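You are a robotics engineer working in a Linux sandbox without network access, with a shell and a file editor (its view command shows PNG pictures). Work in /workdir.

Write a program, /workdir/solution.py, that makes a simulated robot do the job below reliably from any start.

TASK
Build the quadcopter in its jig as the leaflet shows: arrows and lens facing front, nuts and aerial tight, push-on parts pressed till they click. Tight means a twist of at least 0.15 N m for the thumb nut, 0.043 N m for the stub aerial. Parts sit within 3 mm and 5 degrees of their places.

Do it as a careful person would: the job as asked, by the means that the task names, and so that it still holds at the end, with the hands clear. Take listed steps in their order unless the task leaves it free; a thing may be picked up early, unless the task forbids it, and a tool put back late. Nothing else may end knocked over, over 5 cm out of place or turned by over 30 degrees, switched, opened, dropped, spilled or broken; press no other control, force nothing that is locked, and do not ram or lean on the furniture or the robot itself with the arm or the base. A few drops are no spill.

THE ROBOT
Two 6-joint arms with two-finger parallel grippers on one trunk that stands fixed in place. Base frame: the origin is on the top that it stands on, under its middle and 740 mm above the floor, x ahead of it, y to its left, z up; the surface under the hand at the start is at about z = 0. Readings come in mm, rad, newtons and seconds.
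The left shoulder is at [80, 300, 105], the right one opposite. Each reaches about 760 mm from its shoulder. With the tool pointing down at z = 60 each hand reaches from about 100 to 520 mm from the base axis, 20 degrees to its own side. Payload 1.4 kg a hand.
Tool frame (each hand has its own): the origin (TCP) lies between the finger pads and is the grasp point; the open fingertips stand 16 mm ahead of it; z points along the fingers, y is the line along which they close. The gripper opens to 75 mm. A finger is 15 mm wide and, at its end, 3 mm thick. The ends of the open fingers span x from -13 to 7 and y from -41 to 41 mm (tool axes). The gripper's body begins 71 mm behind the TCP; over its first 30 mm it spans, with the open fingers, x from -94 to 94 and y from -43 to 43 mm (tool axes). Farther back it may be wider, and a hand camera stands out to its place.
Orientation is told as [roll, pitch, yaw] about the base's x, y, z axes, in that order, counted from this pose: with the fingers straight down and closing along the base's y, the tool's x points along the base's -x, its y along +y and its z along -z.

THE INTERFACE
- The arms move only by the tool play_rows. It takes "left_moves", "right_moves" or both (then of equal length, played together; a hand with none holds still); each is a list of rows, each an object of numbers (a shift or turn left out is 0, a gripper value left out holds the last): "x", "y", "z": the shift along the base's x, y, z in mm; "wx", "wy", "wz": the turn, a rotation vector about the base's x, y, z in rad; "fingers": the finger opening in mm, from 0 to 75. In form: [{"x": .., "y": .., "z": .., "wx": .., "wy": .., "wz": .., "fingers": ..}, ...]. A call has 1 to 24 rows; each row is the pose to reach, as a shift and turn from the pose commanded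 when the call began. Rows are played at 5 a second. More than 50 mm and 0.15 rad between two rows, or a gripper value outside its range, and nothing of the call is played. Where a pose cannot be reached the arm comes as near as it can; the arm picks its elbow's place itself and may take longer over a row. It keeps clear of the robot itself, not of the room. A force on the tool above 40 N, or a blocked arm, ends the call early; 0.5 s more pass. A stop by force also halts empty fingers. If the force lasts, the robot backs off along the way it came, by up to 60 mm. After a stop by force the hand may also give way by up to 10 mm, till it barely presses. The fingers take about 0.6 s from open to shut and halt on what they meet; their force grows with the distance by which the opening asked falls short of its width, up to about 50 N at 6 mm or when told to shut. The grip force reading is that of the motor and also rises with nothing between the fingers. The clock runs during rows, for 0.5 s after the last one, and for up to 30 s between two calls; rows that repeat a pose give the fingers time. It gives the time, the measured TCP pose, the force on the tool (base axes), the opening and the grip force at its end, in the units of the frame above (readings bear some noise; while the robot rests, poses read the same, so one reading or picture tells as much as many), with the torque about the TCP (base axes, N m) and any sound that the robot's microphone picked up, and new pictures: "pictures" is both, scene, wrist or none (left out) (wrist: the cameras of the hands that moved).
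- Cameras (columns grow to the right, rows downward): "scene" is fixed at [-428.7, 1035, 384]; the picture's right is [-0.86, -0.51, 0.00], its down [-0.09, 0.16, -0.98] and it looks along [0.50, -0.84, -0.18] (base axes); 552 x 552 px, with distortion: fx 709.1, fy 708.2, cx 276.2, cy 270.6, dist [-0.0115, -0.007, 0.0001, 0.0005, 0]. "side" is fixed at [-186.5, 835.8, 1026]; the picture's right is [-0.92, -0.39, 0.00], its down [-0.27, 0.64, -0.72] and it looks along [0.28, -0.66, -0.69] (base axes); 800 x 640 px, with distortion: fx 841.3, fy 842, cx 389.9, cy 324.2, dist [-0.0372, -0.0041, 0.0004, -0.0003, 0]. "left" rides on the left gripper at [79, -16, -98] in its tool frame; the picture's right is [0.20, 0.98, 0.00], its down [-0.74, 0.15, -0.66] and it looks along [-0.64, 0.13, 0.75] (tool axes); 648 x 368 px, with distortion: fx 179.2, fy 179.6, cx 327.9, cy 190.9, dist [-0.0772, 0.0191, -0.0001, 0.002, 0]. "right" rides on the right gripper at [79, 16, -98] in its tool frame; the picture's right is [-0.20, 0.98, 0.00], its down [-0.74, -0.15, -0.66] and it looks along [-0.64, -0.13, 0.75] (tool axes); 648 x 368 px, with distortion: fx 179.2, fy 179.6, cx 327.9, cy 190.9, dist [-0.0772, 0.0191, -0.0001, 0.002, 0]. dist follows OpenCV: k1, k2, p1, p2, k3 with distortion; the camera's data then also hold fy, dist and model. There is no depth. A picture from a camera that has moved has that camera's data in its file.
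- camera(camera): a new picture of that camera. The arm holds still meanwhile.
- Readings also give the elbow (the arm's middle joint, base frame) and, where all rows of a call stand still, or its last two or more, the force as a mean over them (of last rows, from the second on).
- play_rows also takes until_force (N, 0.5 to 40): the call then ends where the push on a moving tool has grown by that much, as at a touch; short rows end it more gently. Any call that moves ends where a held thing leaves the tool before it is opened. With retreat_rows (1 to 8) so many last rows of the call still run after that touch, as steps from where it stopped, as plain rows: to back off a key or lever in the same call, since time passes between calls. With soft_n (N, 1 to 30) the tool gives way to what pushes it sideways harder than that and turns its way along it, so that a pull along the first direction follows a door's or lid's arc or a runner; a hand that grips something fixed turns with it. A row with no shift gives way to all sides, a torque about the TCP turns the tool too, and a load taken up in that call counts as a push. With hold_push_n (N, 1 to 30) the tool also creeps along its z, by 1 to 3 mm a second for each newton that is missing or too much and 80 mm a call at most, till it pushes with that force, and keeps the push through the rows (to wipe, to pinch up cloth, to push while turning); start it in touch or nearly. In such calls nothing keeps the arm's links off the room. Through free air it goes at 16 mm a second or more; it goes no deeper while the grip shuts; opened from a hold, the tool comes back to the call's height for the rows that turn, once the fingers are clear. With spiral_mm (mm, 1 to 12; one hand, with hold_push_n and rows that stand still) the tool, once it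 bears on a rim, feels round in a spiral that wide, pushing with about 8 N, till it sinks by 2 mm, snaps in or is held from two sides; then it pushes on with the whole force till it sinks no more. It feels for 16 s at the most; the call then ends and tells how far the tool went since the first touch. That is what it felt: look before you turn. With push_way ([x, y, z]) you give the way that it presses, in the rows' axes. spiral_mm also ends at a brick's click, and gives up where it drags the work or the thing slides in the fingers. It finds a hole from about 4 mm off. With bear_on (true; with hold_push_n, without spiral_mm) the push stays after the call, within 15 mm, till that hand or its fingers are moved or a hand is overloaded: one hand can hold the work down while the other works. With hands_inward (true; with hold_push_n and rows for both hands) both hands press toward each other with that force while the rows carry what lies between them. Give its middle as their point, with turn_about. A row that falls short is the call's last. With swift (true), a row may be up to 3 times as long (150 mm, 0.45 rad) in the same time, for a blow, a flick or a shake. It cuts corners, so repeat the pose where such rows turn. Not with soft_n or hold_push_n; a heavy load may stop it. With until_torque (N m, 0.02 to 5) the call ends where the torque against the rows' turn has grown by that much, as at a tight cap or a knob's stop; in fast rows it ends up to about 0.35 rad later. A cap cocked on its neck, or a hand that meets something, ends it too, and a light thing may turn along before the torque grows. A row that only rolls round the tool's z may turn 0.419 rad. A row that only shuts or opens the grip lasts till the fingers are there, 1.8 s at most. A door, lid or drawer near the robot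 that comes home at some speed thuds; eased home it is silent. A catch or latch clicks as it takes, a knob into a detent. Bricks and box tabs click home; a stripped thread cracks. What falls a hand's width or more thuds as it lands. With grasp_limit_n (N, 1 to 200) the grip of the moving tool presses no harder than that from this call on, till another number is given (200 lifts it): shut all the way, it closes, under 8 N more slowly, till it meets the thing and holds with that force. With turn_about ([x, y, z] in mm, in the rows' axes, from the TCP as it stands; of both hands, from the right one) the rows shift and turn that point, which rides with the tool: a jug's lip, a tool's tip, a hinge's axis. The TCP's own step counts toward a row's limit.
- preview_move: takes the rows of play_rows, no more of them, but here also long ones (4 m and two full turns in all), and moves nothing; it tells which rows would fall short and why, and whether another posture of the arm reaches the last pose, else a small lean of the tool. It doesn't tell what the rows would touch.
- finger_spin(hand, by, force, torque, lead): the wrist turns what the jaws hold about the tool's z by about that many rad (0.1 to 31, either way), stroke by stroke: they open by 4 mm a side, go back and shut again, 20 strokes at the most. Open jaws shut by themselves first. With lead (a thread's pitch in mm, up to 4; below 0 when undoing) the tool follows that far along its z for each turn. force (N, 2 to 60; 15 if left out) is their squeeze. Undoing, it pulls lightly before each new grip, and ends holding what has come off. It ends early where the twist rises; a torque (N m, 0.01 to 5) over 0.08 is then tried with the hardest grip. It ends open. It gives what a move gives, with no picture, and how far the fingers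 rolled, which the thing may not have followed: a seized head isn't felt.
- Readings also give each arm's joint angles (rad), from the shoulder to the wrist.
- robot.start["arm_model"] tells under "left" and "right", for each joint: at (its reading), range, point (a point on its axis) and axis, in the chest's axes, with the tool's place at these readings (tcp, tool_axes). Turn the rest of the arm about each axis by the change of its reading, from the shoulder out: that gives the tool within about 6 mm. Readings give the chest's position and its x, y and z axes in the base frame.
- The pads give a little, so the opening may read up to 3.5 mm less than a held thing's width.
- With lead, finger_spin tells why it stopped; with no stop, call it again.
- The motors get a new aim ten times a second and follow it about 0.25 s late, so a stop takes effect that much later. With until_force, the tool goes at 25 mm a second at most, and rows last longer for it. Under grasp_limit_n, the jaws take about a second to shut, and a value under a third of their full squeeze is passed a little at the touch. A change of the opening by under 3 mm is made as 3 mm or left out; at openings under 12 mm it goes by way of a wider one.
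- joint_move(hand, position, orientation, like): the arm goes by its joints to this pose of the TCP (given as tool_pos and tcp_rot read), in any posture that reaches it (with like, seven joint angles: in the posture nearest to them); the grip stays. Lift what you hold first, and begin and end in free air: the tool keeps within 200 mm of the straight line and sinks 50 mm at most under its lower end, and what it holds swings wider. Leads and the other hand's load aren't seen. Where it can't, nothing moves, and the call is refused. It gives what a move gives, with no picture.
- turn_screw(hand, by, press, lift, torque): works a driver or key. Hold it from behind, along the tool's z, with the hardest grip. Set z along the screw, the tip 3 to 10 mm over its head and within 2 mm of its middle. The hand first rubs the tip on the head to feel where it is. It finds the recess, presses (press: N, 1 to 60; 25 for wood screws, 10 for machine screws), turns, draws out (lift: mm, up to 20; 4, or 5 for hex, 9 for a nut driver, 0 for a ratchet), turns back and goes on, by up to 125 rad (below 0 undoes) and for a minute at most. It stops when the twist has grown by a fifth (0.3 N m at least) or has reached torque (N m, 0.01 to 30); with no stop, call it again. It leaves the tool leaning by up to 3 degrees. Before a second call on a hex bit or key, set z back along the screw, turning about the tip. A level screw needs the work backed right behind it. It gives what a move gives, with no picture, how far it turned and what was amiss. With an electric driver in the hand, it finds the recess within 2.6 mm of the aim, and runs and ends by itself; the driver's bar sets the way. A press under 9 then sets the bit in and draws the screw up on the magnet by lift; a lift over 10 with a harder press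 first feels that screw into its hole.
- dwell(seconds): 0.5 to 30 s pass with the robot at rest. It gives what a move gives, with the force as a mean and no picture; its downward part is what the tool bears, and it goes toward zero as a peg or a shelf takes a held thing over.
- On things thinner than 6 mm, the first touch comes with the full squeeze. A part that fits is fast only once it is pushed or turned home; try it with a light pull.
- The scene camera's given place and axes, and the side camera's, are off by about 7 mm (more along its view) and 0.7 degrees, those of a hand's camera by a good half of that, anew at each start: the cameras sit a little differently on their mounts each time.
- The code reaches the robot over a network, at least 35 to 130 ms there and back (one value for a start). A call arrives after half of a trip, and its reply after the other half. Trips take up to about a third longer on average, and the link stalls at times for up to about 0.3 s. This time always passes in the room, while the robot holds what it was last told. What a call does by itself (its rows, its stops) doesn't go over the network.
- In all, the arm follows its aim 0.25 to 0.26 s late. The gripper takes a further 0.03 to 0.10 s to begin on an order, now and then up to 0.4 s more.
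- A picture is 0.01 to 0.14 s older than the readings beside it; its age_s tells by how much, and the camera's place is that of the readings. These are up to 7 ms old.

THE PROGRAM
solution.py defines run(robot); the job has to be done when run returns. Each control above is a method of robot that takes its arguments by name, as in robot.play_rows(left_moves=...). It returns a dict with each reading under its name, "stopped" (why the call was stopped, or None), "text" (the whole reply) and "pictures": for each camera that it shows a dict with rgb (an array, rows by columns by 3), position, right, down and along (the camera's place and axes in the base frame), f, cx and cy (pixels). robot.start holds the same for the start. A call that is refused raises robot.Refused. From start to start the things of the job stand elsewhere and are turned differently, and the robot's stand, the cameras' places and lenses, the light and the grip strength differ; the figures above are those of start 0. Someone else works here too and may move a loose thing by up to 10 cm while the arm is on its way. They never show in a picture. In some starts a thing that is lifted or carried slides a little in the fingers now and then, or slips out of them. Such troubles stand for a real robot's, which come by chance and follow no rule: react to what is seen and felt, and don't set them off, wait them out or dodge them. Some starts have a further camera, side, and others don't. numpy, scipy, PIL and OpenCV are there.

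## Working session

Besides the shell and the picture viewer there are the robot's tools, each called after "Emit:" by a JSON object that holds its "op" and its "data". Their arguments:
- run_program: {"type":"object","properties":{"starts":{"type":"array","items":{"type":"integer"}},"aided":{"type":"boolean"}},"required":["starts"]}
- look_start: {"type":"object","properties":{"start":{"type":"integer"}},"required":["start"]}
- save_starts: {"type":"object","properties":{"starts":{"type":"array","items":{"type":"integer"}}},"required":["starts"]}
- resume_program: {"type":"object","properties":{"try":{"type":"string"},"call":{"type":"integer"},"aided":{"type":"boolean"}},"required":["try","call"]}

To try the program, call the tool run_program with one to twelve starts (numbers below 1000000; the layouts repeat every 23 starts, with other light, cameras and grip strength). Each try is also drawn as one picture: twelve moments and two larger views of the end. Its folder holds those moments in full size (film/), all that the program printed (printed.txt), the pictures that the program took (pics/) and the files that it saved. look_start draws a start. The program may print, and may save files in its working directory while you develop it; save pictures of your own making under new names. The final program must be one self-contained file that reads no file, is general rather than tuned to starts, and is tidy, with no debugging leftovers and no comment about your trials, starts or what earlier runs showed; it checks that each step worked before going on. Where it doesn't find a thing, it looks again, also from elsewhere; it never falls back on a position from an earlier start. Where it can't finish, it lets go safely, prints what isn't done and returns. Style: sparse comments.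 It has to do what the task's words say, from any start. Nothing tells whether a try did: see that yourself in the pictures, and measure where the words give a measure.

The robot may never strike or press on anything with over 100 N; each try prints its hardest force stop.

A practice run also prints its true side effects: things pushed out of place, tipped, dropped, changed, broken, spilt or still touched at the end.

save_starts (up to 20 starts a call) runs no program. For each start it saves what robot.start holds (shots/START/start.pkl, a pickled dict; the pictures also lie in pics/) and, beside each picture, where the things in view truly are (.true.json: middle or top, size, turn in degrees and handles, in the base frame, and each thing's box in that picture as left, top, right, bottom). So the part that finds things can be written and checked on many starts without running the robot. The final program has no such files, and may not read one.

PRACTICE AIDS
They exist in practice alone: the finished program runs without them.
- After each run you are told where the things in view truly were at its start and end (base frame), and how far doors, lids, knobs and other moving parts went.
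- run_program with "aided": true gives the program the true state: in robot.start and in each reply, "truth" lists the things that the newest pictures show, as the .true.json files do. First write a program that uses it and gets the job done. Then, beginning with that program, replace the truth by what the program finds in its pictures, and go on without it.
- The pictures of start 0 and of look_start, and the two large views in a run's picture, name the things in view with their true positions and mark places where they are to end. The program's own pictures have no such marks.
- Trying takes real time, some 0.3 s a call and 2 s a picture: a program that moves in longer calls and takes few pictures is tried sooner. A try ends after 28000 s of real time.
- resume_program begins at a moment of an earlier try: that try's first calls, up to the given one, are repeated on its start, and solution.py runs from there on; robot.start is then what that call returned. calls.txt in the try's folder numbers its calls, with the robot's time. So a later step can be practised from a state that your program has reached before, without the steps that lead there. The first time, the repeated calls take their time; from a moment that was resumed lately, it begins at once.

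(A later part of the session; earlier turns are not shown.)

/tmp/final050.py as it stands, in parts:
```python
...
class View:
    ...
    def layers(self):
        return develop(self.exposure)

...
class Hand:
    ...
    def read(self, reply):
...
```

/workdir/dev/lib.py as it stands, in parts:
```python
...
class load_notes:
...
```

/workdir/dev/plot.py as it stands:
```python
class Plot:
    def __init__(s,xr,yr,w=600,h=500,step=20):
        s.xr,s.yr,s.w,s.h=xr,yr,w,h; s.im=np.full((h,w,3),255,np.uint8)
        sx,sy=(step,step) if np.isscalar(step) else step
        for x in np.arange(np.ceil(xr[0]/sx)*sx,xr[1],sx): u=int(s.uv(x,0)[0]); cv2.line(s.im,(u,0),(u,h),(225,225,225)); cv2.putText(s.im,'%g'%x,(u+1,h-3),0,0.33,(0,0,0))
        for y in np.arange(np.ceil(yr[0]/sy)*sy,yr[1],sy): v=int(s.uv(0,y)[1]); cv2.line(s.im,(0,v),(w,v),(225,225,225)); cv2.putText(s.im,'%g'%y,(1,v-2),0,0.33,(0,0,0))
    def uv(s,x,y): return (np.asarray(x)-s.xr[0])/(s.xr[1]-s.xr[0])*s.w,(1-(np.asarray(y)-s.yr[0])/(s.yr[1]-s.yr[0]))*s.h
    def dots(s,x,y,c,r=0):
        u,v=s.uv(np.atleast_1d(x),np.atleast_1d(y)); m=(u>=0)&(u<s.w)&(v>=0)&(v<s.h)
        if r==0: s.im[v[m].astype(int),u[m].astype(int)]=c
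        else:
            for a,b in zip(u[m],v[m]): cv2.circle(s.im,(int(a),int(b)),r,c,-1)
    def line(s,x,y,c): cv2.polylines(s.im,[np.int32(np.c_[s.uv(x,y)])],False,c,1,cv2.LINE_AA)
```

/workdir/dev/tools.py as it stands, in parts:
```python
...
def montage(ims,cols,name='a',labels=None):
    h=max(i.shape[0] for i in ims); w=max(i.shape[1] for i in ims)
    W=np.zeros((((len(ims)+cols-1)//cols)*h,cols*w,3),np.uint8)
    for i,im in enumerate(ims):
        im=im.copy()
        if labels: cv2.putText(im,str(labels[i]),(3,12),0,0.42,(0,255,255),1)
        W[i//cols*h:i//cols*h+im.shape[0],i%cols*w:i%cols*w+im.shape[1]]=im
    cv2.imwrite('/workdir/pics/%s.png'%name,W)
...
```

```bash
cd /workdir; f=runs/052_start141/log.txt; sed -n '440,466p' $f | cut -c1-165; grep -n "^== \|^Trying\|^!!!\|^perch" $f | awk -F: '$1>480' | cut -c1-100 | sed -n '1,60p' | grep -v perch | head -30; echo; awk '/^== nose/{p=1} /^== posi/{p=0} p' runs/052_start147/log.txt | grep "lowered\|fitted\|snap\|lined\|^held\|^closed" | cut -c1-150 | head -24
```

```text
hover #164 sup 0.78 ext 131 match 0.22 shown 0.65 [ 0.1  0.2  0.  -0.   0.   0.3] gap 22.9 F [ 0.6 -2.7  0.3]
closed #165 sup 0.64 ext 126 match 0.12 shown 0.62 [-0.5  0.2 -0.  -0.   0.   4.2] gap 11.5 F [0.3 0.8 0.9] [ 0.7  0.3 -0.2 -0.   0.   0.1]
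held #166 sup 0.65 ext 122 match 0.12 shown 0.62 [-0. -0. -0. -0.  0.  0.] [0.71 0.65] slid 0.0
held #167 sup 0.87 ext 177 match 0.64 shown 0.83 [ 0.1  0.4  1.4 -0.5  0.5  1.7] [0.94 1.07 0.97 1.03 0.84 0.96] slid 2.3
down [-0.2 -1.1 -1.5 -0.1 -0.2 -0.4] gap 11.5 F [ 0.  -0.4  4.9]
left #168 sup 0.95 ext 178 match 0.58 shown 0.91 [-0.9 -0.2  0.  -0.  -0.   0.3]
== orange propeller [157.  -0.] right last cost 0.3 pen 0.0 tilt 0/0 t 2218.7
hover #169 sup 0.92 ext 199 match 0.40 shown 1.00 [ 1.  -0.2  0.   0.   0.   0. ] gap 25.7 F [0.  1.3 0.8]
closed #170 sup 0.79 ext 157 match 0.23 shown 0.87 [-0.2 -0.1  0.   0.  -0.   0. ] gap 11.8 F [0.3 0.1 0.1] [ 0.8  0.5  2.4  0.3 -0.  -0.1]
goal [244.9 -58.8  50.8]
jig #171 sup 0.15 ext 104 [ 0.6  1.1 -0.7  0.  -0.1  0. ] [ 0.1 -0.1 -0.   0.   0.  -0. ]
held #172 sup 0.71 ext 157 match 0.45 shown 0.87 [ 0. -0.  0. -0. -0.  0.] [0.94 0.82] slid 0.0
jig #173 sup 0.20 ext 98 [ 1.   1.1 -0.7  0.  -0.1 -0. ] [ 0.1 -0.4 -0.   0.  -0.  -0.2]
held #174 sup 0.71 ext 157 match 0.46 shown 0.87 [ 0. -0.  0. -0.  0.  0.] [0.95 0.83] slid 0.0
lined up [-1.  -0.   9.8 -0.   0.1  0.1] [0. 0. 0.]
lowered [-0.8 -0.6 -1.1 -0.3  0.1 -0.1] gap 11.8 F [ 0.2 -0.2 -0.3]  TRUE None
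 push 8 sunk 12.4 [ -2.1  -3.  -13.   -1.5   1.1   0. ] gap 11.8 F [-0.1  0.4  0.9]  TRUE None
fitted #175 sup 0.28 ext 175 match 0.49 shown 0.98 [-0.6  1.  -0.1 -0.  -0.  -0.5]
jig #176 sup 0.11 ext 163 [ 0.7  0.9 -0.7  0.  -0.   0.1] [ 0.2 -0.4 -0.   0.   0.  -0.3]
 push 9 sunk 13.9 [ -2.2  -3.  -14.5  -1.7   1.4  -0. ] gap 7.8 F [-0.8 -0.2 -0.4]  TRUE None
jig #177 sup 0.10 ext 164 [ 0.5  0.9 -0.7  0.   0.  -0. ] [ 0.2 -0.2  0.   0.   0.  -0.2]
 push 9 sunk 14.3 [ -1.6  -3.3 -14.9  -1.9   1.4   0. ] gap 7.8 F [ 1.5 -0.5  0.1]  TRUE None
jig #178 sup 0.10 ext 168 [ 0.9  0.9 -0.7  0.  -0.1 -0. ] [ 0.2 -0.1  0.   0.   0.  -0.1]
 push 9 sunk 12.8 [ -1.6  -3.  -13.5  -1.7   1.2   0.1] gap 7.8 F [-0.3 -0.8 -0.2]  TRUE None
Trying again: the orange propeller has not clicked.
== orange propeller [245. -59.] right via cost 4.6 pen 0.0 tilt 0/0 t 2300.9
hover #179 sup 0.33 ext 192 match 0.54 shown 1.00 [-4.4 -0.4 -0.   0.  -0.   0.5] gap 25.7 F [ 0.4 -0.8  0.5]
482:Trying again: the fingers have shut on 0 mm, which is not the orange propeller.
483:== orange propeller [243. -64.] right via cost 9.4 pen 0.0 tilt 27/27 t 2446.3
485:Trying again: the fingers have shut on 0 mm, which is not the orange propeller.
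486:== orange propeller [242. -63.] left via cost 10.9 pen 0.0 tilt 36/36 t 2471.5
497:Trying again: the orange propeller is not where it was.
498:== orange propeller [242. -62.] right via cost 12.3 pen 3.0 tilt 1/0 t 2524.3
505:== orange propeller [158.   0.] left last cost 3.5 pen 0.0 tilt 18/18 t 2585.1
507:Trying again: something has been moved.
508:== orange propeller [158.  -1.] right last cost 6.3 pen 0.0 tilt 0/0 t 2593.2
526:Trying again: the orange propeller has not clicked.
527:== orange propeller [245. -59.] left via cost 10.9 pen 0.0 tilt 36/36 t 2672.6
529:Trying again: the fingers have shut on 0 mm, which is not the orange propeller.
530:!!!! GIVEUP the orange propeller could not be fitted
532:== teal propeller [  44. -136.] right via cost 5.0 pen 0.4 tilt 0/0 t 2698.9
539:== teal propeller [157.  -1.] left last cost 0.3 pen 0.0 tilt 0/0 t 2737.0
601:Trying again: the teal propeller does not go into its place.
605:== teal propeller [159.   2.] right last cost 0.5 pen 0.0 tilt 0/0 t 2935.8
667:Trying again: the teal propeller does not go into its place.
671:== teal propeller [157.  -0.] left last cost 2.0 pen 0.0 tilt 18/18 t 3129.8
696:== teal propeller [257.  65.] left via cost 7.8 pen 0.0 tilt 3/0 t 3220.7
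711:== teal propeller [306. 214.] left via cost 6.3 pen 0.0 tilt 1/0 t 3333.2
716:Trying again: the left arm was held up on its way.
723:!!!! GIVEUP the teal propeller could not be put down

closed #106 sup 0.52 ext 157 match 0.16 shown 0.97 [ 0.5  0.7  0.  -0.  -0.   0. ] gap 21.1 F [0.1 0.1 0.1] [ 0.   0.9  0.4  0.3 -0.1  0.2]
held #108 sup 0.62 ext 157 match 0.26 shown 0.97 [ 0.   0.   0.1 -0.  -0.   0. ] [0.76 0.74] slid 0.0
held #110 sup 0.64 ext 157 match 0.27 shown 0.97 [ 0.  -0.   0.1 -0.  -0.   0. ] [0.78 0.72] slid 0.0
lowered [-1.2 -2.   1.7 -0.3  0.3 -0.4] gap 21.1 F [-0.4 -0.8  2.7]  TRUE [[314.0, 67.0, 47.0], -90.0, 0]
held #112 sup 0.61 ext 157 match 0.26 shown 0.97 [ 0.   0.   0.1 -0.  -0.   0. ] [0.74 0.72] slid 0.0
lowered [-1.   2.2  1.7  0.1  0.2  0.1] gap 21.1 F [-0.8  2.   3. ]  TRUE [[315.0, 71.0, 47.0], -89.0, 0]
held #114 sup 0.61 ext 157 match 0.26 shown 0.97 [ 0.   0.   0.1 -0.  -0.   0. ] [0.74 0.7 ] slid 0.0
lowered [-2.  -2.9  1.7 -0.6  0.1 -0.3] gap 21.1 F [ 0.4 -0.4  2. ]  TRUE [[313.0, 65.0, 47.0], -90.0, 1]
held #116 sup 0.62 ext 157 match 0.28 shown 0.97 [-0.   0.   0.1 -0.  -0.   0. ] [0.75 0.71] slid 0.0
lowered [ 0.5  0.2  0.1 -0.1  0.   0.3] gap 21.1 F [0.3 0.6 0.2]  TRUE [[318.0, 69.0, 45.0], -89.0, 0]
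 push 17 sunk 1.8 [ 0.6  1.2 -3.7  0.5 -0.1 -0.2] gap 21.1 F [-1.3  1.9 16.8] heard: snap TRUE [[318.0, 69.0, 43.0], -89.0, 0]
fitted #117 sup 0.80 ext 150 match 0.37 shown 0.99 [ 0.3 -0.   0.4  0.1  0.2  0. ]
```

```bash
cd /workdir; f=runs/052_start141/log.txt; sed -n '402,433p' $f | grep "^jig\|fitted\|snap\|goal" | cut -c1-150; grep "^measured\|^askew" $f | cut -c1-120 | tail -6; cat > /tmp/g3.py <<'EOF'
exec(open('dev/lib.py').read())
N=load_notes('052_start141'); ims=[]; ks=[163,164,166,171,175,176]
for k in ks:
    tag,v,b=N[k]; im=(255*np.clip(v.layers().image/255,0,1)**0.7).astype(np.uint8)[:,:,::-1].copy(); ims.append(im)
montage(ims,2,'b141',ks)
EOF
python /tmp/g3.py
```

```text
goal [402.7 103.3  50.8]
jig #152 sup 0.51 ext 88 [-1.6 -1.3 -1.   0.   0.  -0. ] [ 0.7 -1.   0.  -0.  -0.  -0. ]
jig #154 sup 0.55 ext 85 [-1.7 -1.7 -0.6 -0.   0.  -0. ] [ 0.7 -1.2  0.   0.  -0.   0. ]
 push 20 sunk 2.4 [-2.9 -0.5 -4.4 -0.   0.6 -0.2] gap 11.8 F [-1.1  0.4 19.8] heard: snap TRUE None
fitted #156 sup 0.81 ext 198 match 0.45 shown 1.00 [ 0.3  0.2  0.6 -0.1  0.1 -0.3]
goal [404.2 -59.1  50.8]
jig #159 sup 0.67 ext 86 [-1.   0.9 -1.  -0.   0.   0. ] [-0.6 -0.2  0.   0.  -0.  -0.4]
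jig #161 sup 0.58 ext 84 [-1.3  1.2 -0.8  0.1 -0.   0.1] [-0.7  0.1  0.   0.  -0.  -0. ]
 push 20 sunk 4.0 [-3.6  0.8 -6.5  0.2  0.9  0.1] gap 11.8 F [ 0.9  0.8 20.3] heard: snap TRUE [[57.0, -137.0, 9.0], -94.0, 0]
fitted #163 sup 0.71 ext 187 match 0.49 shown 1.00 [ 0.2 -0.1  0.3  0.1  0.1  0. ]
askew [1.9 0.9 0.8 1. ] [ 2.7 -0.1  1.4 -0.3] [ 0.  -0.1  0.   0.  -0.  -0.3]
measured motor arm sup 0.60 ext 456 [-0.1 -0.3  0.  -0.   0.  -0.1]
measured motor arm sup 0.54 ext 632 [-0.2 -0.4  0.  -0.  -0.  -0.1]
measured motor arm sup 0.50 ext 544 [-0.5  0.1 -0.  -0.   0.  -0.4]
measured motor arm sup 0.59 ext 948 [-0.4 -0.9  0.   0.   0.  -0.2]
measured power board sup 0.45 ext 2054 [-0.  -0.4 -0.  -0.   0.  -0. ]
```

```bash
cd /workdir && ls runs | tail -8 && wc -l src/*.py && cat runs/052_start141/log.txt | cut -c1-220 | sed -n 1,400p | tail -150
```

```text
050_start148
050_start149
051_start126
051_start133
051_start134
051_start149
052_start141
052_start147
    87 src/a_geom.py
   361 src/b_vision.py
   149 src/c_models.py
   165 src/d_kin.py
   108 src/e_room.py
   306 src/f_find.py
   176 src/g_hand.py
   435 src/h_cell.py
   274 src/i_plan.py
    20 src/j_goals.py
   145 src/k_handle.py
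   317 src/l_fit.py
   179 src/m_job.py
    14 src/z_run.py
  2736 total
closed #85 sup 0.79 ext 367 match 0.57 shown 0.98 [-0.2 -0.8  0.  -0.  -0.  -0. ] gap 31.0 F [ 0.3 -0.7  0.5] [ 0.5 -0.  -1.5 -0.3 -0.   0.5]
goal [324.   22.2  48.5]
jig #86 sup 0.61 ext 669 [ 0.2 -0.4 -0.4 -0.1 -0.2 -0. ] [-0.   0.3 -0.  -0.  -0.  -0.7]
held #87 sup 0.74 ext 366 match 0.58 shown 0.98 [-0.   0.   0.1 -0.  -0.1 -0. ] [1.03 0.97] slid 0.0
jig #88 sup 0.52 ext 709 [ 0.5 -0.1 -0.2 -0.1 -0.2 -0. ] [-0.2  0.3 -0.   0.  -0.  -0.7]
held #89 sup 0.79 ext 367 match 0.59 shown 0.98 [ 0.  -0.   0.1 -0.  -0.  -0. ] [1.09 1.  ] slid 0.0
lined up [ 0.4 -1.2  8.3 -0.2 -0.1 -0.1] [0. 0. 0.]
lowered [-0.7 -0.5  2.4  0.1 -0.1 -0.1] gap 31.0 F [1.5 1.2 4.1]  TRUE [[331.0, 20.0, 58.0], -91.0, 1]
 push 8 sunk 0.1 [-0.3 -0.5 -1.  -0.2  0.   0. ] gap 31.0 F [-0.8  0.1  6.6]  TRUE [[331.0, 20.0, 58.0], -91.0, 1]
 push 13 sunk 0.5 [-0.2 -0.7 -2.  -0.3 -0.1  0.1] gap 31.0 F [ 0.   0.5 11.8]  TRUE [[331.0, 20.0, 58.0], -91.0, 1]
 push 17 sunk 0.9 [-0.5 -0.6 -2.8 -0.3  0.1  0.1] gap 31.0 F [ 1.   1.7 16.7]  TRUE [[331.0, 20.0, 58.0], -91.0, 1]
 push 20 sunk 1.4 [-0.4 -0.7 -3.6 -0.3  0.2  0. ] gap 31.0 F [ 0.3  0.1 19.6]  TRUE [[331.0, 20.0, 58.0], -91.0, 1]
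 push 23 sunk 1.9 [-0.8 -1.  -4.5 -0.3  0.3  0.2] gap 31.0 F [ 0.9  1.2 22.1]  TRUE [[331.0, 20.0, 58.0], -91.0, 1]
jig #90 sup 0.54 ext 723 [-0.2  0.1 -0.2 -0.1 -0.2  0.1] [-0.1  0.3 -0.   0.  -0.  -0.7]
held #91 sup 0.79 ext 367 match 0.59 shown 0.98 [ 0.1  0.   0.1 -0.  -0.  -0. ] [1.09 1.  ] slid 0.0
lined up [ 0.2 -0.5  7.7  0.1 -0.1  0. ] [ 0.79 -0.19 -1.16]
lowered [-0.2 -1.1  3.6  0.2 -0.3 -0.1] gap 31.0 F [0.8 0.  3.3]  TRUE [[333.0, 20.0, 58.0], -91.0, 1]
 stirred [ 2.8  2.3  4.6  0.5 -0.7  0.3] gap 31.0 F [0.4 0.5 1. ] TRUE [[336.0, 23.0, 59.0], -91.0, 1]
lowered [ 2.3  2.2  3.6  1.  -0.6 -0.1] gap 31.0 F [0.7 1.7 5. ]  TRUE [[336.0, 23.0, 59.0], -91.0, 1]
 stirred [-0.9 -2.9  4.1  0.9 -0.4  0. ] gap 31.0 F [3.6 1.6 1.2] TRUE [[334.0, 17.0, 59.0], -91.0, 1]
lowered [-0.5 -3.5  3.3 -0.   0.2 -0. ] gap 31.0 F [-3.2 -3.7  0.7]  TRUE [[334.0, 17.0, 59.0], -91.0, 0]
jig #92 sup 0.53 ext 720 [ 0.3 -0.1 -0.4 -0.1 -0.2 -0. ] [-0.2  0.3 -0.  -0.  -0.  -0.5]
held #93 sup 0.74 ext 366 match 0.60 shown 0.98 [-0.   0.   0.1 -0.  -0.1 -0. ] [1.04 0.98] slid 0.0
lined up [-1.1 -0.3  7.6 -0.1  0.1  0.1] [ 1.18 -0.28 -1.75]
lowered [-0.4 -0.7  4.  -0.  -0.  -0. ] gap 31.0 F [1.9 1.2 6. ]  TRUE [[333.0, 20.0, 59.0], -91.0, 1]
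 stirred [ 3.6  2.   4.6  0.6 -0.5  0. ] gap 31.0 F [ 0.   0.6 -0.2] TRUE [[337.0, 23.0, 59.0], -91.0, 1]
lowered [ 3.3  1.8  4.5  1.3 -1.2 -0.1] gap 31.0 F [1.2 2.4 2.6]  TRUE [[336.0, 22.0, 59.0], -91.0, 2]
 stirred [-0.2 -0.6  3.9  1.1 -0.8  0. ] gap 31.0 F [2.2 1.6 0.6] TRUE [[334.0, 20.0, 58.0], -91.0, 2]
lowered [-0.1 -1.4  0.3  0.1 -0.  -0.2] gap 31.0 F [-2.7 -4.1 -0.9]  TRUE [[334.0, 20.0, 55.0], -91.0, 1]
 push 8 sunk 0.3 [ 0.3  0.5 -1.2  0.1 -0.2  0. ] gap 31.0 F [-0.5 -0.8  7.1]  TRUE [[334.0, 20.0, 55.0], -91.0, 1]
 push 13 sunk 0.7 [ 0.1  0.4 -2.2  0.2 -0.3  0.1] gap 31.0 F [ 2.2  1.9 11.9]  TRUE [[334.0, 20.0, 55.0], -91.0, 1]
 push 17 sunk 2.1 [ 0.3  0.3 -4.1  0.1 -0.2  0. ] gap 31.0 F [ 0.4  2.5 15.8] heard: snap TRUE [[334.0, 20.0, 54.0], -91.0, 1]
fitted #94 sup 0.91 ext 407 match 0.63 shown 1.00 [ 0.2  0.   0.3  0.  -0.2 -0.7]
## step 10 call 769 t 1553 cpu 121 rss 276
== dome cover [ 273. -336.] right last cost 0.8 pen 0.0 tilt 9/9 t 1552.8
hover #95 sup 0.90 ext 227 match 0.65 shown 1.00 [ 1.9 -0.5  0.  -0.  -0.   0.7] gap 68.8 F [-0.6 -0.9 -0.6]
closed #96 sup 0.79 ext 236 match 0.59 shown 1.00 [-0.3  0.1  0.  -0.  -0.  -0.4] gap 53.3 F [0.1 0.1 0.3] [-0.3 -0.   0.2  0.1 -0.  -0.1]
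goal [324.   22.2  37.8]
jig #97 sup 0.57 ext 3796 [ 0.4  0.3  0.4 -0.1 -0.1  0. ] [-0.3  0.1  0.  -0.   0.  -0.2]
held #98 sup 0.46 ext 236 match 0.29 shown 1.00 [-0.  -0.1 -0.   0.  -0.  -0. ] [0.6  0.51] slid 0.0
jig #99 sup 0.57 ext 3820 [ 0.2  0.   0.4 -0.1 -0.2 -0. ] [-0.3  0.2  0.  -0.   0.  -0.2]
held #100 sup 0.47 ext 235 match 0.28 shown 1.00 [-0.  -0.2 -0.   0.  -0.  -0. ] [0.6  0.48] slid 0.0
lined up [ 0.1 -0.1 22.1 -0.1 -0.   0.1] [0. 0. 0.]
lowered [-0.3 -0.9 14.4 -0.1 -0.  -0. ] gap 53.3 F [1.3 0.7 0.5]  TRUE [[333.0, 19.0, 73.0], 79.0, 0]
lowered [ 1.1  0.7  0.3  0.2 -0.2 -0. ] gap 53.3 F [1.3 0.6 2.9]  TRUE [[334.0, 21.0, 59.0], 79.0, 1]
 push 8 sunk 0.7 [-0.8  0.1 -1.7 -0.2  0.3  0.1] gap 53.3 F [0.5 0.5 7.9]  TRUE [[334.0, 21.0, 59.0], 79.0, 1]
 push 13 sunk 1.2 [-1.2 -0.1 -2.8 -0.2  0.4  0.1] gap 53.3 F [ 0.3  0.6 11. ]  TRUE [[334.0, 20.0, 59.0], 79.0, 1]
 push 17 sunk 1.7 [-1.9 -0.4 -3.7 -0.2  0.5  0.2] gap 53.3 F [ 0.4  1.3 17.2]  TRUE [[334.0, 20.0, 59.0], 79.0, 1]
 push 20 sunk 2.7 [-2.4  0.3 -5.1 -0.4  0.9  0.3] gap 53.3 F [ 0.9  0.9 19.5] heard: snap TRUE [[334.0, 21.0, 58.0], 79.0, 0]
fitted #101 sup 0.50 ext 234 match 0.12 shown 1.00 [-0.   0.2 -0.  -0.   0.   0. ]
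## step 11 call 797 t 1596 cpu 125 rss 276
== battery [284. 240.] left last cost 0.8 pen 0.0 tilt 9/9 t 1596.4
hover #102 sup 0.87 ext 349 match 0.73 shown 1.00 [ 1.  -0.5  0.  -0.  -0.  -0.3] gap 70.1 F [ 0.6  0.4 -0.4]
closed #103 sup 0.82 ext 368 match 0.55 shown 1.00 [ 0.5 -0.4  0.  -0.  -0.   0. ] gap 55.2 F [ 0.2 -0.5  0.2] [ 0.   0.4  0.5  0.1 -0.   0.2]
goal [393.2  21.6  30. ]
jig #104 sup 0.66 ext 2964 [ 0.1  0.3 -0.1  0.1  0.2 -0. ] [-0.2 -0.2  0.   0.  -0.  -0.1]
held #105 sup 0.79 ext 280 match 0.33 shown 1.00 [ 0.6 -0.1 -1.8 -0.2 -2.2 -0.1] [0.63 0.83 0.81 0.57 0.45 0.51] slid 2.5
jig #106 sup 0.65 ext 3004 [ 0.1 -0.5  0.2  0.1  0.1 -0.1] [-0.2 -0.2  0.  -0.  -0.  -0.1]
held #107 sup 0.77 ext 292 match 0.37 shown 1.00 [ 0.  0. -0. -0.  0.  0.] [0.95 0.83] slid 0.0
 lean [-1.6  1.2 -0.7  0.1  0.4  0. ] gap 55.2 F [-0.5  0.2 -1.2]
 lean [-1.9 -2.1  0.4 -0.   0.2 -0. ] gap 55.2 F [-2.8 -0.1 -1.5]
 lean [ 0.2 -0.5 -0.6 -0.5  0.5  0.2] gap 55.2 F [ 1.3 -1.1 -0.3]
lowered [ 0.3  1.4  0.5  0.2  0.1 -0. ] gap 55.2 F [-2.9  2.4 -1.3]  TRUE [[403.0, 21.0, 44.0], -90.0, 1]
lowered [ 0.5 -0.2  0.4 -0.1 -0.3  0. ] gap 55.2 F [ 3.  -2.1  1.3]  TRUE [[404.0, 20.0, 43.0], -90.0, 1]
fitted #108 sup 0.76 ext 231 match 0.51 shown 0.93 [-0.1 -0.5 -0.1 -0.  -0.3 -0.1]
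## step 12 call 827 t 1642 cpu 129 rss 276
== nose camera [400. 308.] left via cost 5.0 pen 0.0 tilt 0/0 t 1641.5
hover #109 sup 0.51 ext 127 match 0.61 shown 1.00 [ 0.4  0.3 -0.  -0.   0.   0.5] gap 36.3 F [ 0.5  0.4 -0.4]
closed #110 sup 0.52 ext 116 match 0.44 shown 0.97 [ 0.3 -0.1  0.  -0.   0.  -0. ] gap 21.1 F [1.  0.4 0. ] [-1.9  0.4 -0.2 -0.   0.5 -0.1]
held #111 sup 0.44 ext 114 match 0.41 shown 0.97 [-0.  0.  0. -0.  0. -0.] [0.64 0.54] slid 0.0
down [-0.1 -0.1 -0.2  0.1 -0.  -0.1] gap 21.1 F [0.4 0.3 3.7]
left #112 sup 0.60 ext 127 match 0.55 shown 1.00 [-0.   0.4 -0.  -0.   0.   0. ]
== nose camera [158.  84.] left last cost 0.7 pen 0.0 tilt 9/9 t 1680.3
hover #113 sup 0.43 ext 169 match 0.27 shown 1.00 [ 0.3 -1.7 -0.  -0.   0.   0.4] gap 36.0 F [0.4 0.2 0.7]
closed #114 sup 0.52 ext 165 match 0.14 shown 0.97 [ 0.3  0.1 -0.  -0.   0.  -0. ] gap 21.1 F [0.1 0.7 0.9] [-0.2 -0.2  0.8  0.2  0.1 -0. ]
goal [261.7  21.9  30. ]
jig #115 sup 0.56 ext 2149 [ 0.6  0.6 -0.1  0.   0.  -0. ] [0.9  0.3  0.01 0.   0.   0.  ]
held #116 sup 0.68 ext 169 match 0.29 shown 0.97 [-0.3 -0.1 -0.3  0.1 -0.1  0.1] [0.83 0.74] slid 0.0
jig #117 sup 0.55 ext 2158 [ 0.1  0.5 -0.1  0.   0.1 -0.2] [0.92 0.3  0.01 0.   0.   0.  ]
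held #118 sup 0.71 ext 169 match 0.29 shown 0.97 [-0.2 -0.1 -0.3  0.1 -0.1  0.1] [0.85 0.77] slid 0.0
 lean [-0.6  0.6  0.   0.2 -0.  -0. ] gap 21.1 F [-0.4 -0.5  2.1]
 lean [ 1.8  2.3 -0.1  0.   0.2  0.1] gap 21.1 F [0.8 1.4 0.8]
 lean [ 0.8  1.3  1.2  0.4 -0.7 -0. ] gap 21.1 F [ 0.8  1.  -0.4]
lowered [-1.1 -1.   1.7 -0.  -0.1 -0.1] gap 21.1 F [-2.3  0.2  1.4]  TRUE [[268.0, 19.0, 43.0], -90.0, 1]
 push 8 sunk 0.3 [ 0.2  0.5 -1.   0.  -0.1  0.2] gap 21.1 F [-0.1 -0.9  8.2]  TRUE [[268.0, 19.0, 43.0], -90.0, 1]
 push 13 sunk 0.5 [-0.4  0.6 -1.7  0.3 -0.2 -0.1] gap 21.1 F [ 0.7 -0.3 12.6]  TRUE [[268.0, 19.0, 43.0], -90.0, 1]
 push 17 sunk 1.5 [-0.4  0.7 -3.   0.4 -0.2 -0.1] gap 21.1 F [ 0.9 -1.  16.9] heard: snap TRUE [[268.0, 20.0, 42.0], -90.0, 1]
fitted #119 sup 0.76 ext 151 match 0.42 shown 0.98 [-0.  -0.1 -0.2  0.   0.1  0.1]
## step 13 call 883 t 1731 cpu 137 rss 276
== positioning puck [116. -41.] right via cost 8.4 pen 0.0 tilt 38/42 t 1730.7
hover #120 sup 0.48 ext 107 match 0.57 shown 1.00 [ 0.8  2.5  0.  -0.  -0.   3.5] gap 40.3 F [-1.   0.3  0.6]
closed #121 sup 0.11 ext 86 match 0.20 shown 0.98 [ 0.2 -0.1 -0.   0.   0.   0.1] gap 23.9 F [ 0.3 -0.3 -0.3] [ 0.7  0.3  0.3 -0.  -0.1 -0. ]
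held #122 sup 0.76 ext 82 match 0.71 shown 0.98 [ 0. -0. -0.  0.  0.  0.] [1.12 1.05] slid 0.0
down [-0.2 -0.1 -1.4 -0.2  0.4 -0.1] gap 23.9 F [-0.6  0.7  1.7]
left #123 sup 0.78 ext 96 match 0.68 shown 1.00 [-1.  -1.2 -0.   0.  -0.  -2.1]
== positioning puck [169. -85.] left last cost 0.4 pen 0.0 tilt 0/0 t 1776.4
hover #124 sup 0.65 ext 158 match 0.74 shown 1.00 [ 0.7 -0.4  0.   0.  -0.  -0. ] gap 40.0 F [ 0.7 -1.4  0. ]
closed #125 sup 0.51 ext 168 match 0.52 shown 0.98 [-0.3 -0.1  0.   0.  -0.  -0. ] gap 23.9 F [-0.4 -0.6  1.6] [ 0.1 -0.1  1.6 -0.1  0.  -0. ]
goal [324.6  81.5  30. ]
jig #126 sup 0.63 ext 3899 [-1.1  1.1  0.4 -0.2 -0.1  0.1] [-0.2  0.1  0.   0.   0.   0.4]
held #127 sup 0.46 ext 168 match 0.34 shown 0.98 [ 0. -0.  0.  0. -0.  0.] [0.62 0.5 ] slid 0.0
jig #128 sup 0.62 ext 4035 [-1.3  0.8  0.2 -0.1 -0.1  0. ] [-0.3  0.2  0.   0.   0.   0.4]
held #129 sup 0.43 ext 168 match 0.32 shown 0.98 [ 0. -0.  0.  0. -0.  0.] [0.59 0.47] slid 0.0
lined up [-0.4 -1.3 13.5 -0.4 -0.  -0.2] [0. 0. 0.]
lowered [-0.2 -0.1  4.3 -0.   0.   0.1] gap 23.9 F [-0.2 -0.1  0.1]  TRUE [[334.0, 80.0, 52.0], -13.0, 0]
lowered [ 0.3 -0.   0.7 -0.1 -0.1  0.1] gap 23.9 F [1.  0.1 3.4]  TRUE [[334.0, 80.0, 48.0], -13.0, 0]
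 push 8 sunk 0.3 [-0.   0.9 -1.1  0.3  0.   0.1] gap 23.9 F [ 0.2 -0.6  7.3]  TRUE [[334.0, 80.0, 48.0], -13.0, 0]
 push 13 sunk 0.7 [-0.   1.2 -1.9  0.5  0.   0. ] gap 23.9 F [ 1.  -0.1 12.8]  TRUE [[334.0, 80.0, 48.0], -13.0, 0]
 push 17 sunk 1.8 [-0.3  1.6 -3.3  0.7  0.   0.1] gap 23.9 F [ 0.3  0.8 15.3] heard: snap TRUE [[334.0, 80.0, 47.0], -13.0, 0]
fitted #130 sup 0.67 ext 144 match 0.53 shown 1.00 [ 0.3 -0.  -0.3  0.  -0.1 -0.4]
## step 14 call 940 t 1824 cpu 149 rss 276
== stub aerial [384. 467.] left via cost 16.3 pen 0.0 tilt 14/14 t 1823.9
hover #131 sup 0.92 ext 146 match 0.47 shown 1.00 [ 0.9 -0.9  0.   0.   0.  -0.3] gap 27.0 F [-0.4  0.  -0.2]
closed #132 sup 0.64 ext 61 match 0.15 shown 0.76 [-0.   0.2  0.   0.   0.  -0. ] gap 12.4 F [ 0.9 -1.5  3.1] [-0.2 -0.5 -0.2 -0.   0.1 -0. ]
held #133 sup 0.67 ext 58 match 0.32 shown 0.76 [-0. -0. -0.  0. -0.  0.] [0.83 0.71] slid 0.0
down [-0.4  0.6 -0.4 -0.1  0.1  0.1] gap 12.4 F [-0.2 -0.1  3.6]
left #134 sup 0.82 ext 150 match 0.54 shown 1.00 [-0.1 -1.3 -0.  -0.   0.  -0.1]
== stub aerial [230. 179.] right via cost 11.5 pen 0.0 tilt 46/46 t 1867.9
hover #135 sup 0.69 ext 103 match 0.51 shown 1.00 [ 2.5  0.4  0.  -0.   0.   0.4] gap 27.0 F [ 0.9  0.6 -0.1]
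closed #136 sup 0.63 ext 36 match 0.15 shown 0.78 [ 0.3 -0.4  0.  -0.   0.  -0.4] gap 11.5 F [ 0.3 -1.1 -0.3] [ 0.1 -0.7 -0.4 -0.1  0.   0.1]
held #137 sup 0.76 ext 35 match 0.70 shown 0.79 [ 0. -0.  0.  0.  0.  0.] [1.11 0.97] slid 0.0
down [-0.1  0.3 -1.7 -0.2 -0.1  0.2] gap 11.5 F [-0.6 -0.8  2.5]
left #138 sup 0.75 ext 54 match 0.65 shown 0.97 [-1.   0.  -0.   0.  -0.  -0.2]
== stub aerial [ 313. -216.] right last cost 2.5 pen 0.0 tilt 0/0 t 1912.3
hover #139 sup 0.88 ext 121 match 0.60 shown 1.00 [-0.3  0.6 -0.  -0.   0.   0.3] gap 26.4 F [-0.7  1.2 -0.4]
closed #140 sup 0.82 ext 92 match 0.55 shown 0.93 [ 0.1  0.7 -0.  -0.  -0.   0. ] gap 12.4 F [ 0.2 -0.3 -0.3] [ 1.2 -0.5  1.   0.  -0.2 -0.3]
goal [324.3 -38.1  36.4]
jig #141 sup 0.69 ext 3763 [ 0.  -0.7  0.2  0.  -0.2 -0.2] [-0.4  0.1  0.  -0.   0.   0.3]
held #142 sup 0.79 ext 86 match 0.24 shown 0.92 [ 0.   0.1 -0.  -0.  -0.   0. ] [0.91 0.8 ] slid 0.0
jig #143 sup 0.68 ext 3814 [-0.5 -0.2  0.6  0.1 -0.1 -0. ] [-0.3  0.2  0.  -0.   0.   0.2]
held #144 sup 0.72 ext 91 match 0.23 shown 0.93 [-0.  0. -0.  0. -0. -0.] [0.83 0.72] slid 0.0
lined up [ 0.8 -1.4  7.7 -0.3 -0.1 -0.3] [0. 0. 0.]
lowered [-0.5  0.2  1.4 -0.3  0.2  0.2] gap 12.1 F [ 0.6 -1.5  0.8]  TRUE [[334.0, -40.0, 59.0], 129.0, 0]
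 stroke turned 0.19 gap 12.1 F [0.  0.  0.4] [0.08, -0.08, 0.03]  TRUE [[335.0, -40.0, 59.0], 118.0, 0]
 stroke turned 4.29 gap 12.4 F [2.1 1.  2. ] [-0.21, -0.02, 0.03]  TRUE [[335.0, -40.0, 59.0], -117.0, 0]
 stroke turned 8.38 gap 12.4 F [-1.3 -1.9 -0.6] [0.05, -0.16, 0.01]  TRUE [[335.0, -40.0, 58.0], 8.0, 0]
 stroke turned 12.47 gap 12.4 F [ 0.  -0.4 -0.2] [0.15, -0.18, -0.02]  TRUE [[336.0, -40.0, 58.0], 134.0, 0]
 stroke turned 16.56 gap 12.4 F [2.  1.9 1.1] [-0.1, 0.1, 0.01]  TRUE [[335.0, -40.0, 57.0], -101.0, 0]
 stroke turned 18.86 gap 12.4 F [-1.8 -2.3 -0.5] [0.0, 0.05, -0.03] stopped in row 3 (right hand): the torque grew by the amount asked; th TRUE [[335.0, -40.0, 57.0], 129.0, 0]
 stroke on gap 12.1 F [ 0.4 -0.8  0.3] [0.06, 0.06, 0.15]  TRUE [[334.0, -40.0, 57.0], 128.0, 0]
 stroke turned 19.19 gap 12.4 F [-0.2 -0.1  0. ] [0.05, -0.16, -0.03] stopped in row 2 (right hand): the torque grew by the amount asked; th TRUE [[335.0, -40.0, 57.0], 130.0, 0]
 stroke on gap 12.4 F [-1.6 -2.6  0.2] [0.13, -0.02, 0.17]  TRUE [[334.0, -40.0, 57.0], 128.0, 0]
fitted #145 sup 0.50 ext 112 match 0.36 shown 1.00 [ 0.2 -0.7 -0.3  0.1 -0.   0.7]
## step 15 call 1036 t 2018 cpu 165 rss 276
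== orange propeller [ 507. -333.] right via cost 4.7 pen 0.0 tilt 0/0 t 2018.3
hover #146 sup 0.95 ext 195 match 0.49 shown 1.00 [-0.   0.5  0.   0.   0.   0.2] gap 25.4 F [-0.8  0.1  0.2]
closed #147 sup 0.79 ext 155 match 0.41 shown 0.88 [ 0.2 -0.   0.   0.  -0.  -0.1] gap 11.8 F [-0.2  2.  -0.2] [-0.6  0.2 -0.   0.   0.1 -0.1]
held #148 sup 0.83 ext 153 match 0.42 shown 0.88 [-0.  0.  0. -0. -0.  0.] [1.04 0.9 ] slid 0.0
down [-0.2  0.3 -2.1  0.1 -0.1 -0.3] gap 11.8 F [ 0.5 -0.5  2.3]
left #149 sup 0.93 ext 205 match 0.52 shown 1.00 [-1.5 -0.6 -0.   0.  -0.  -0.2]
```

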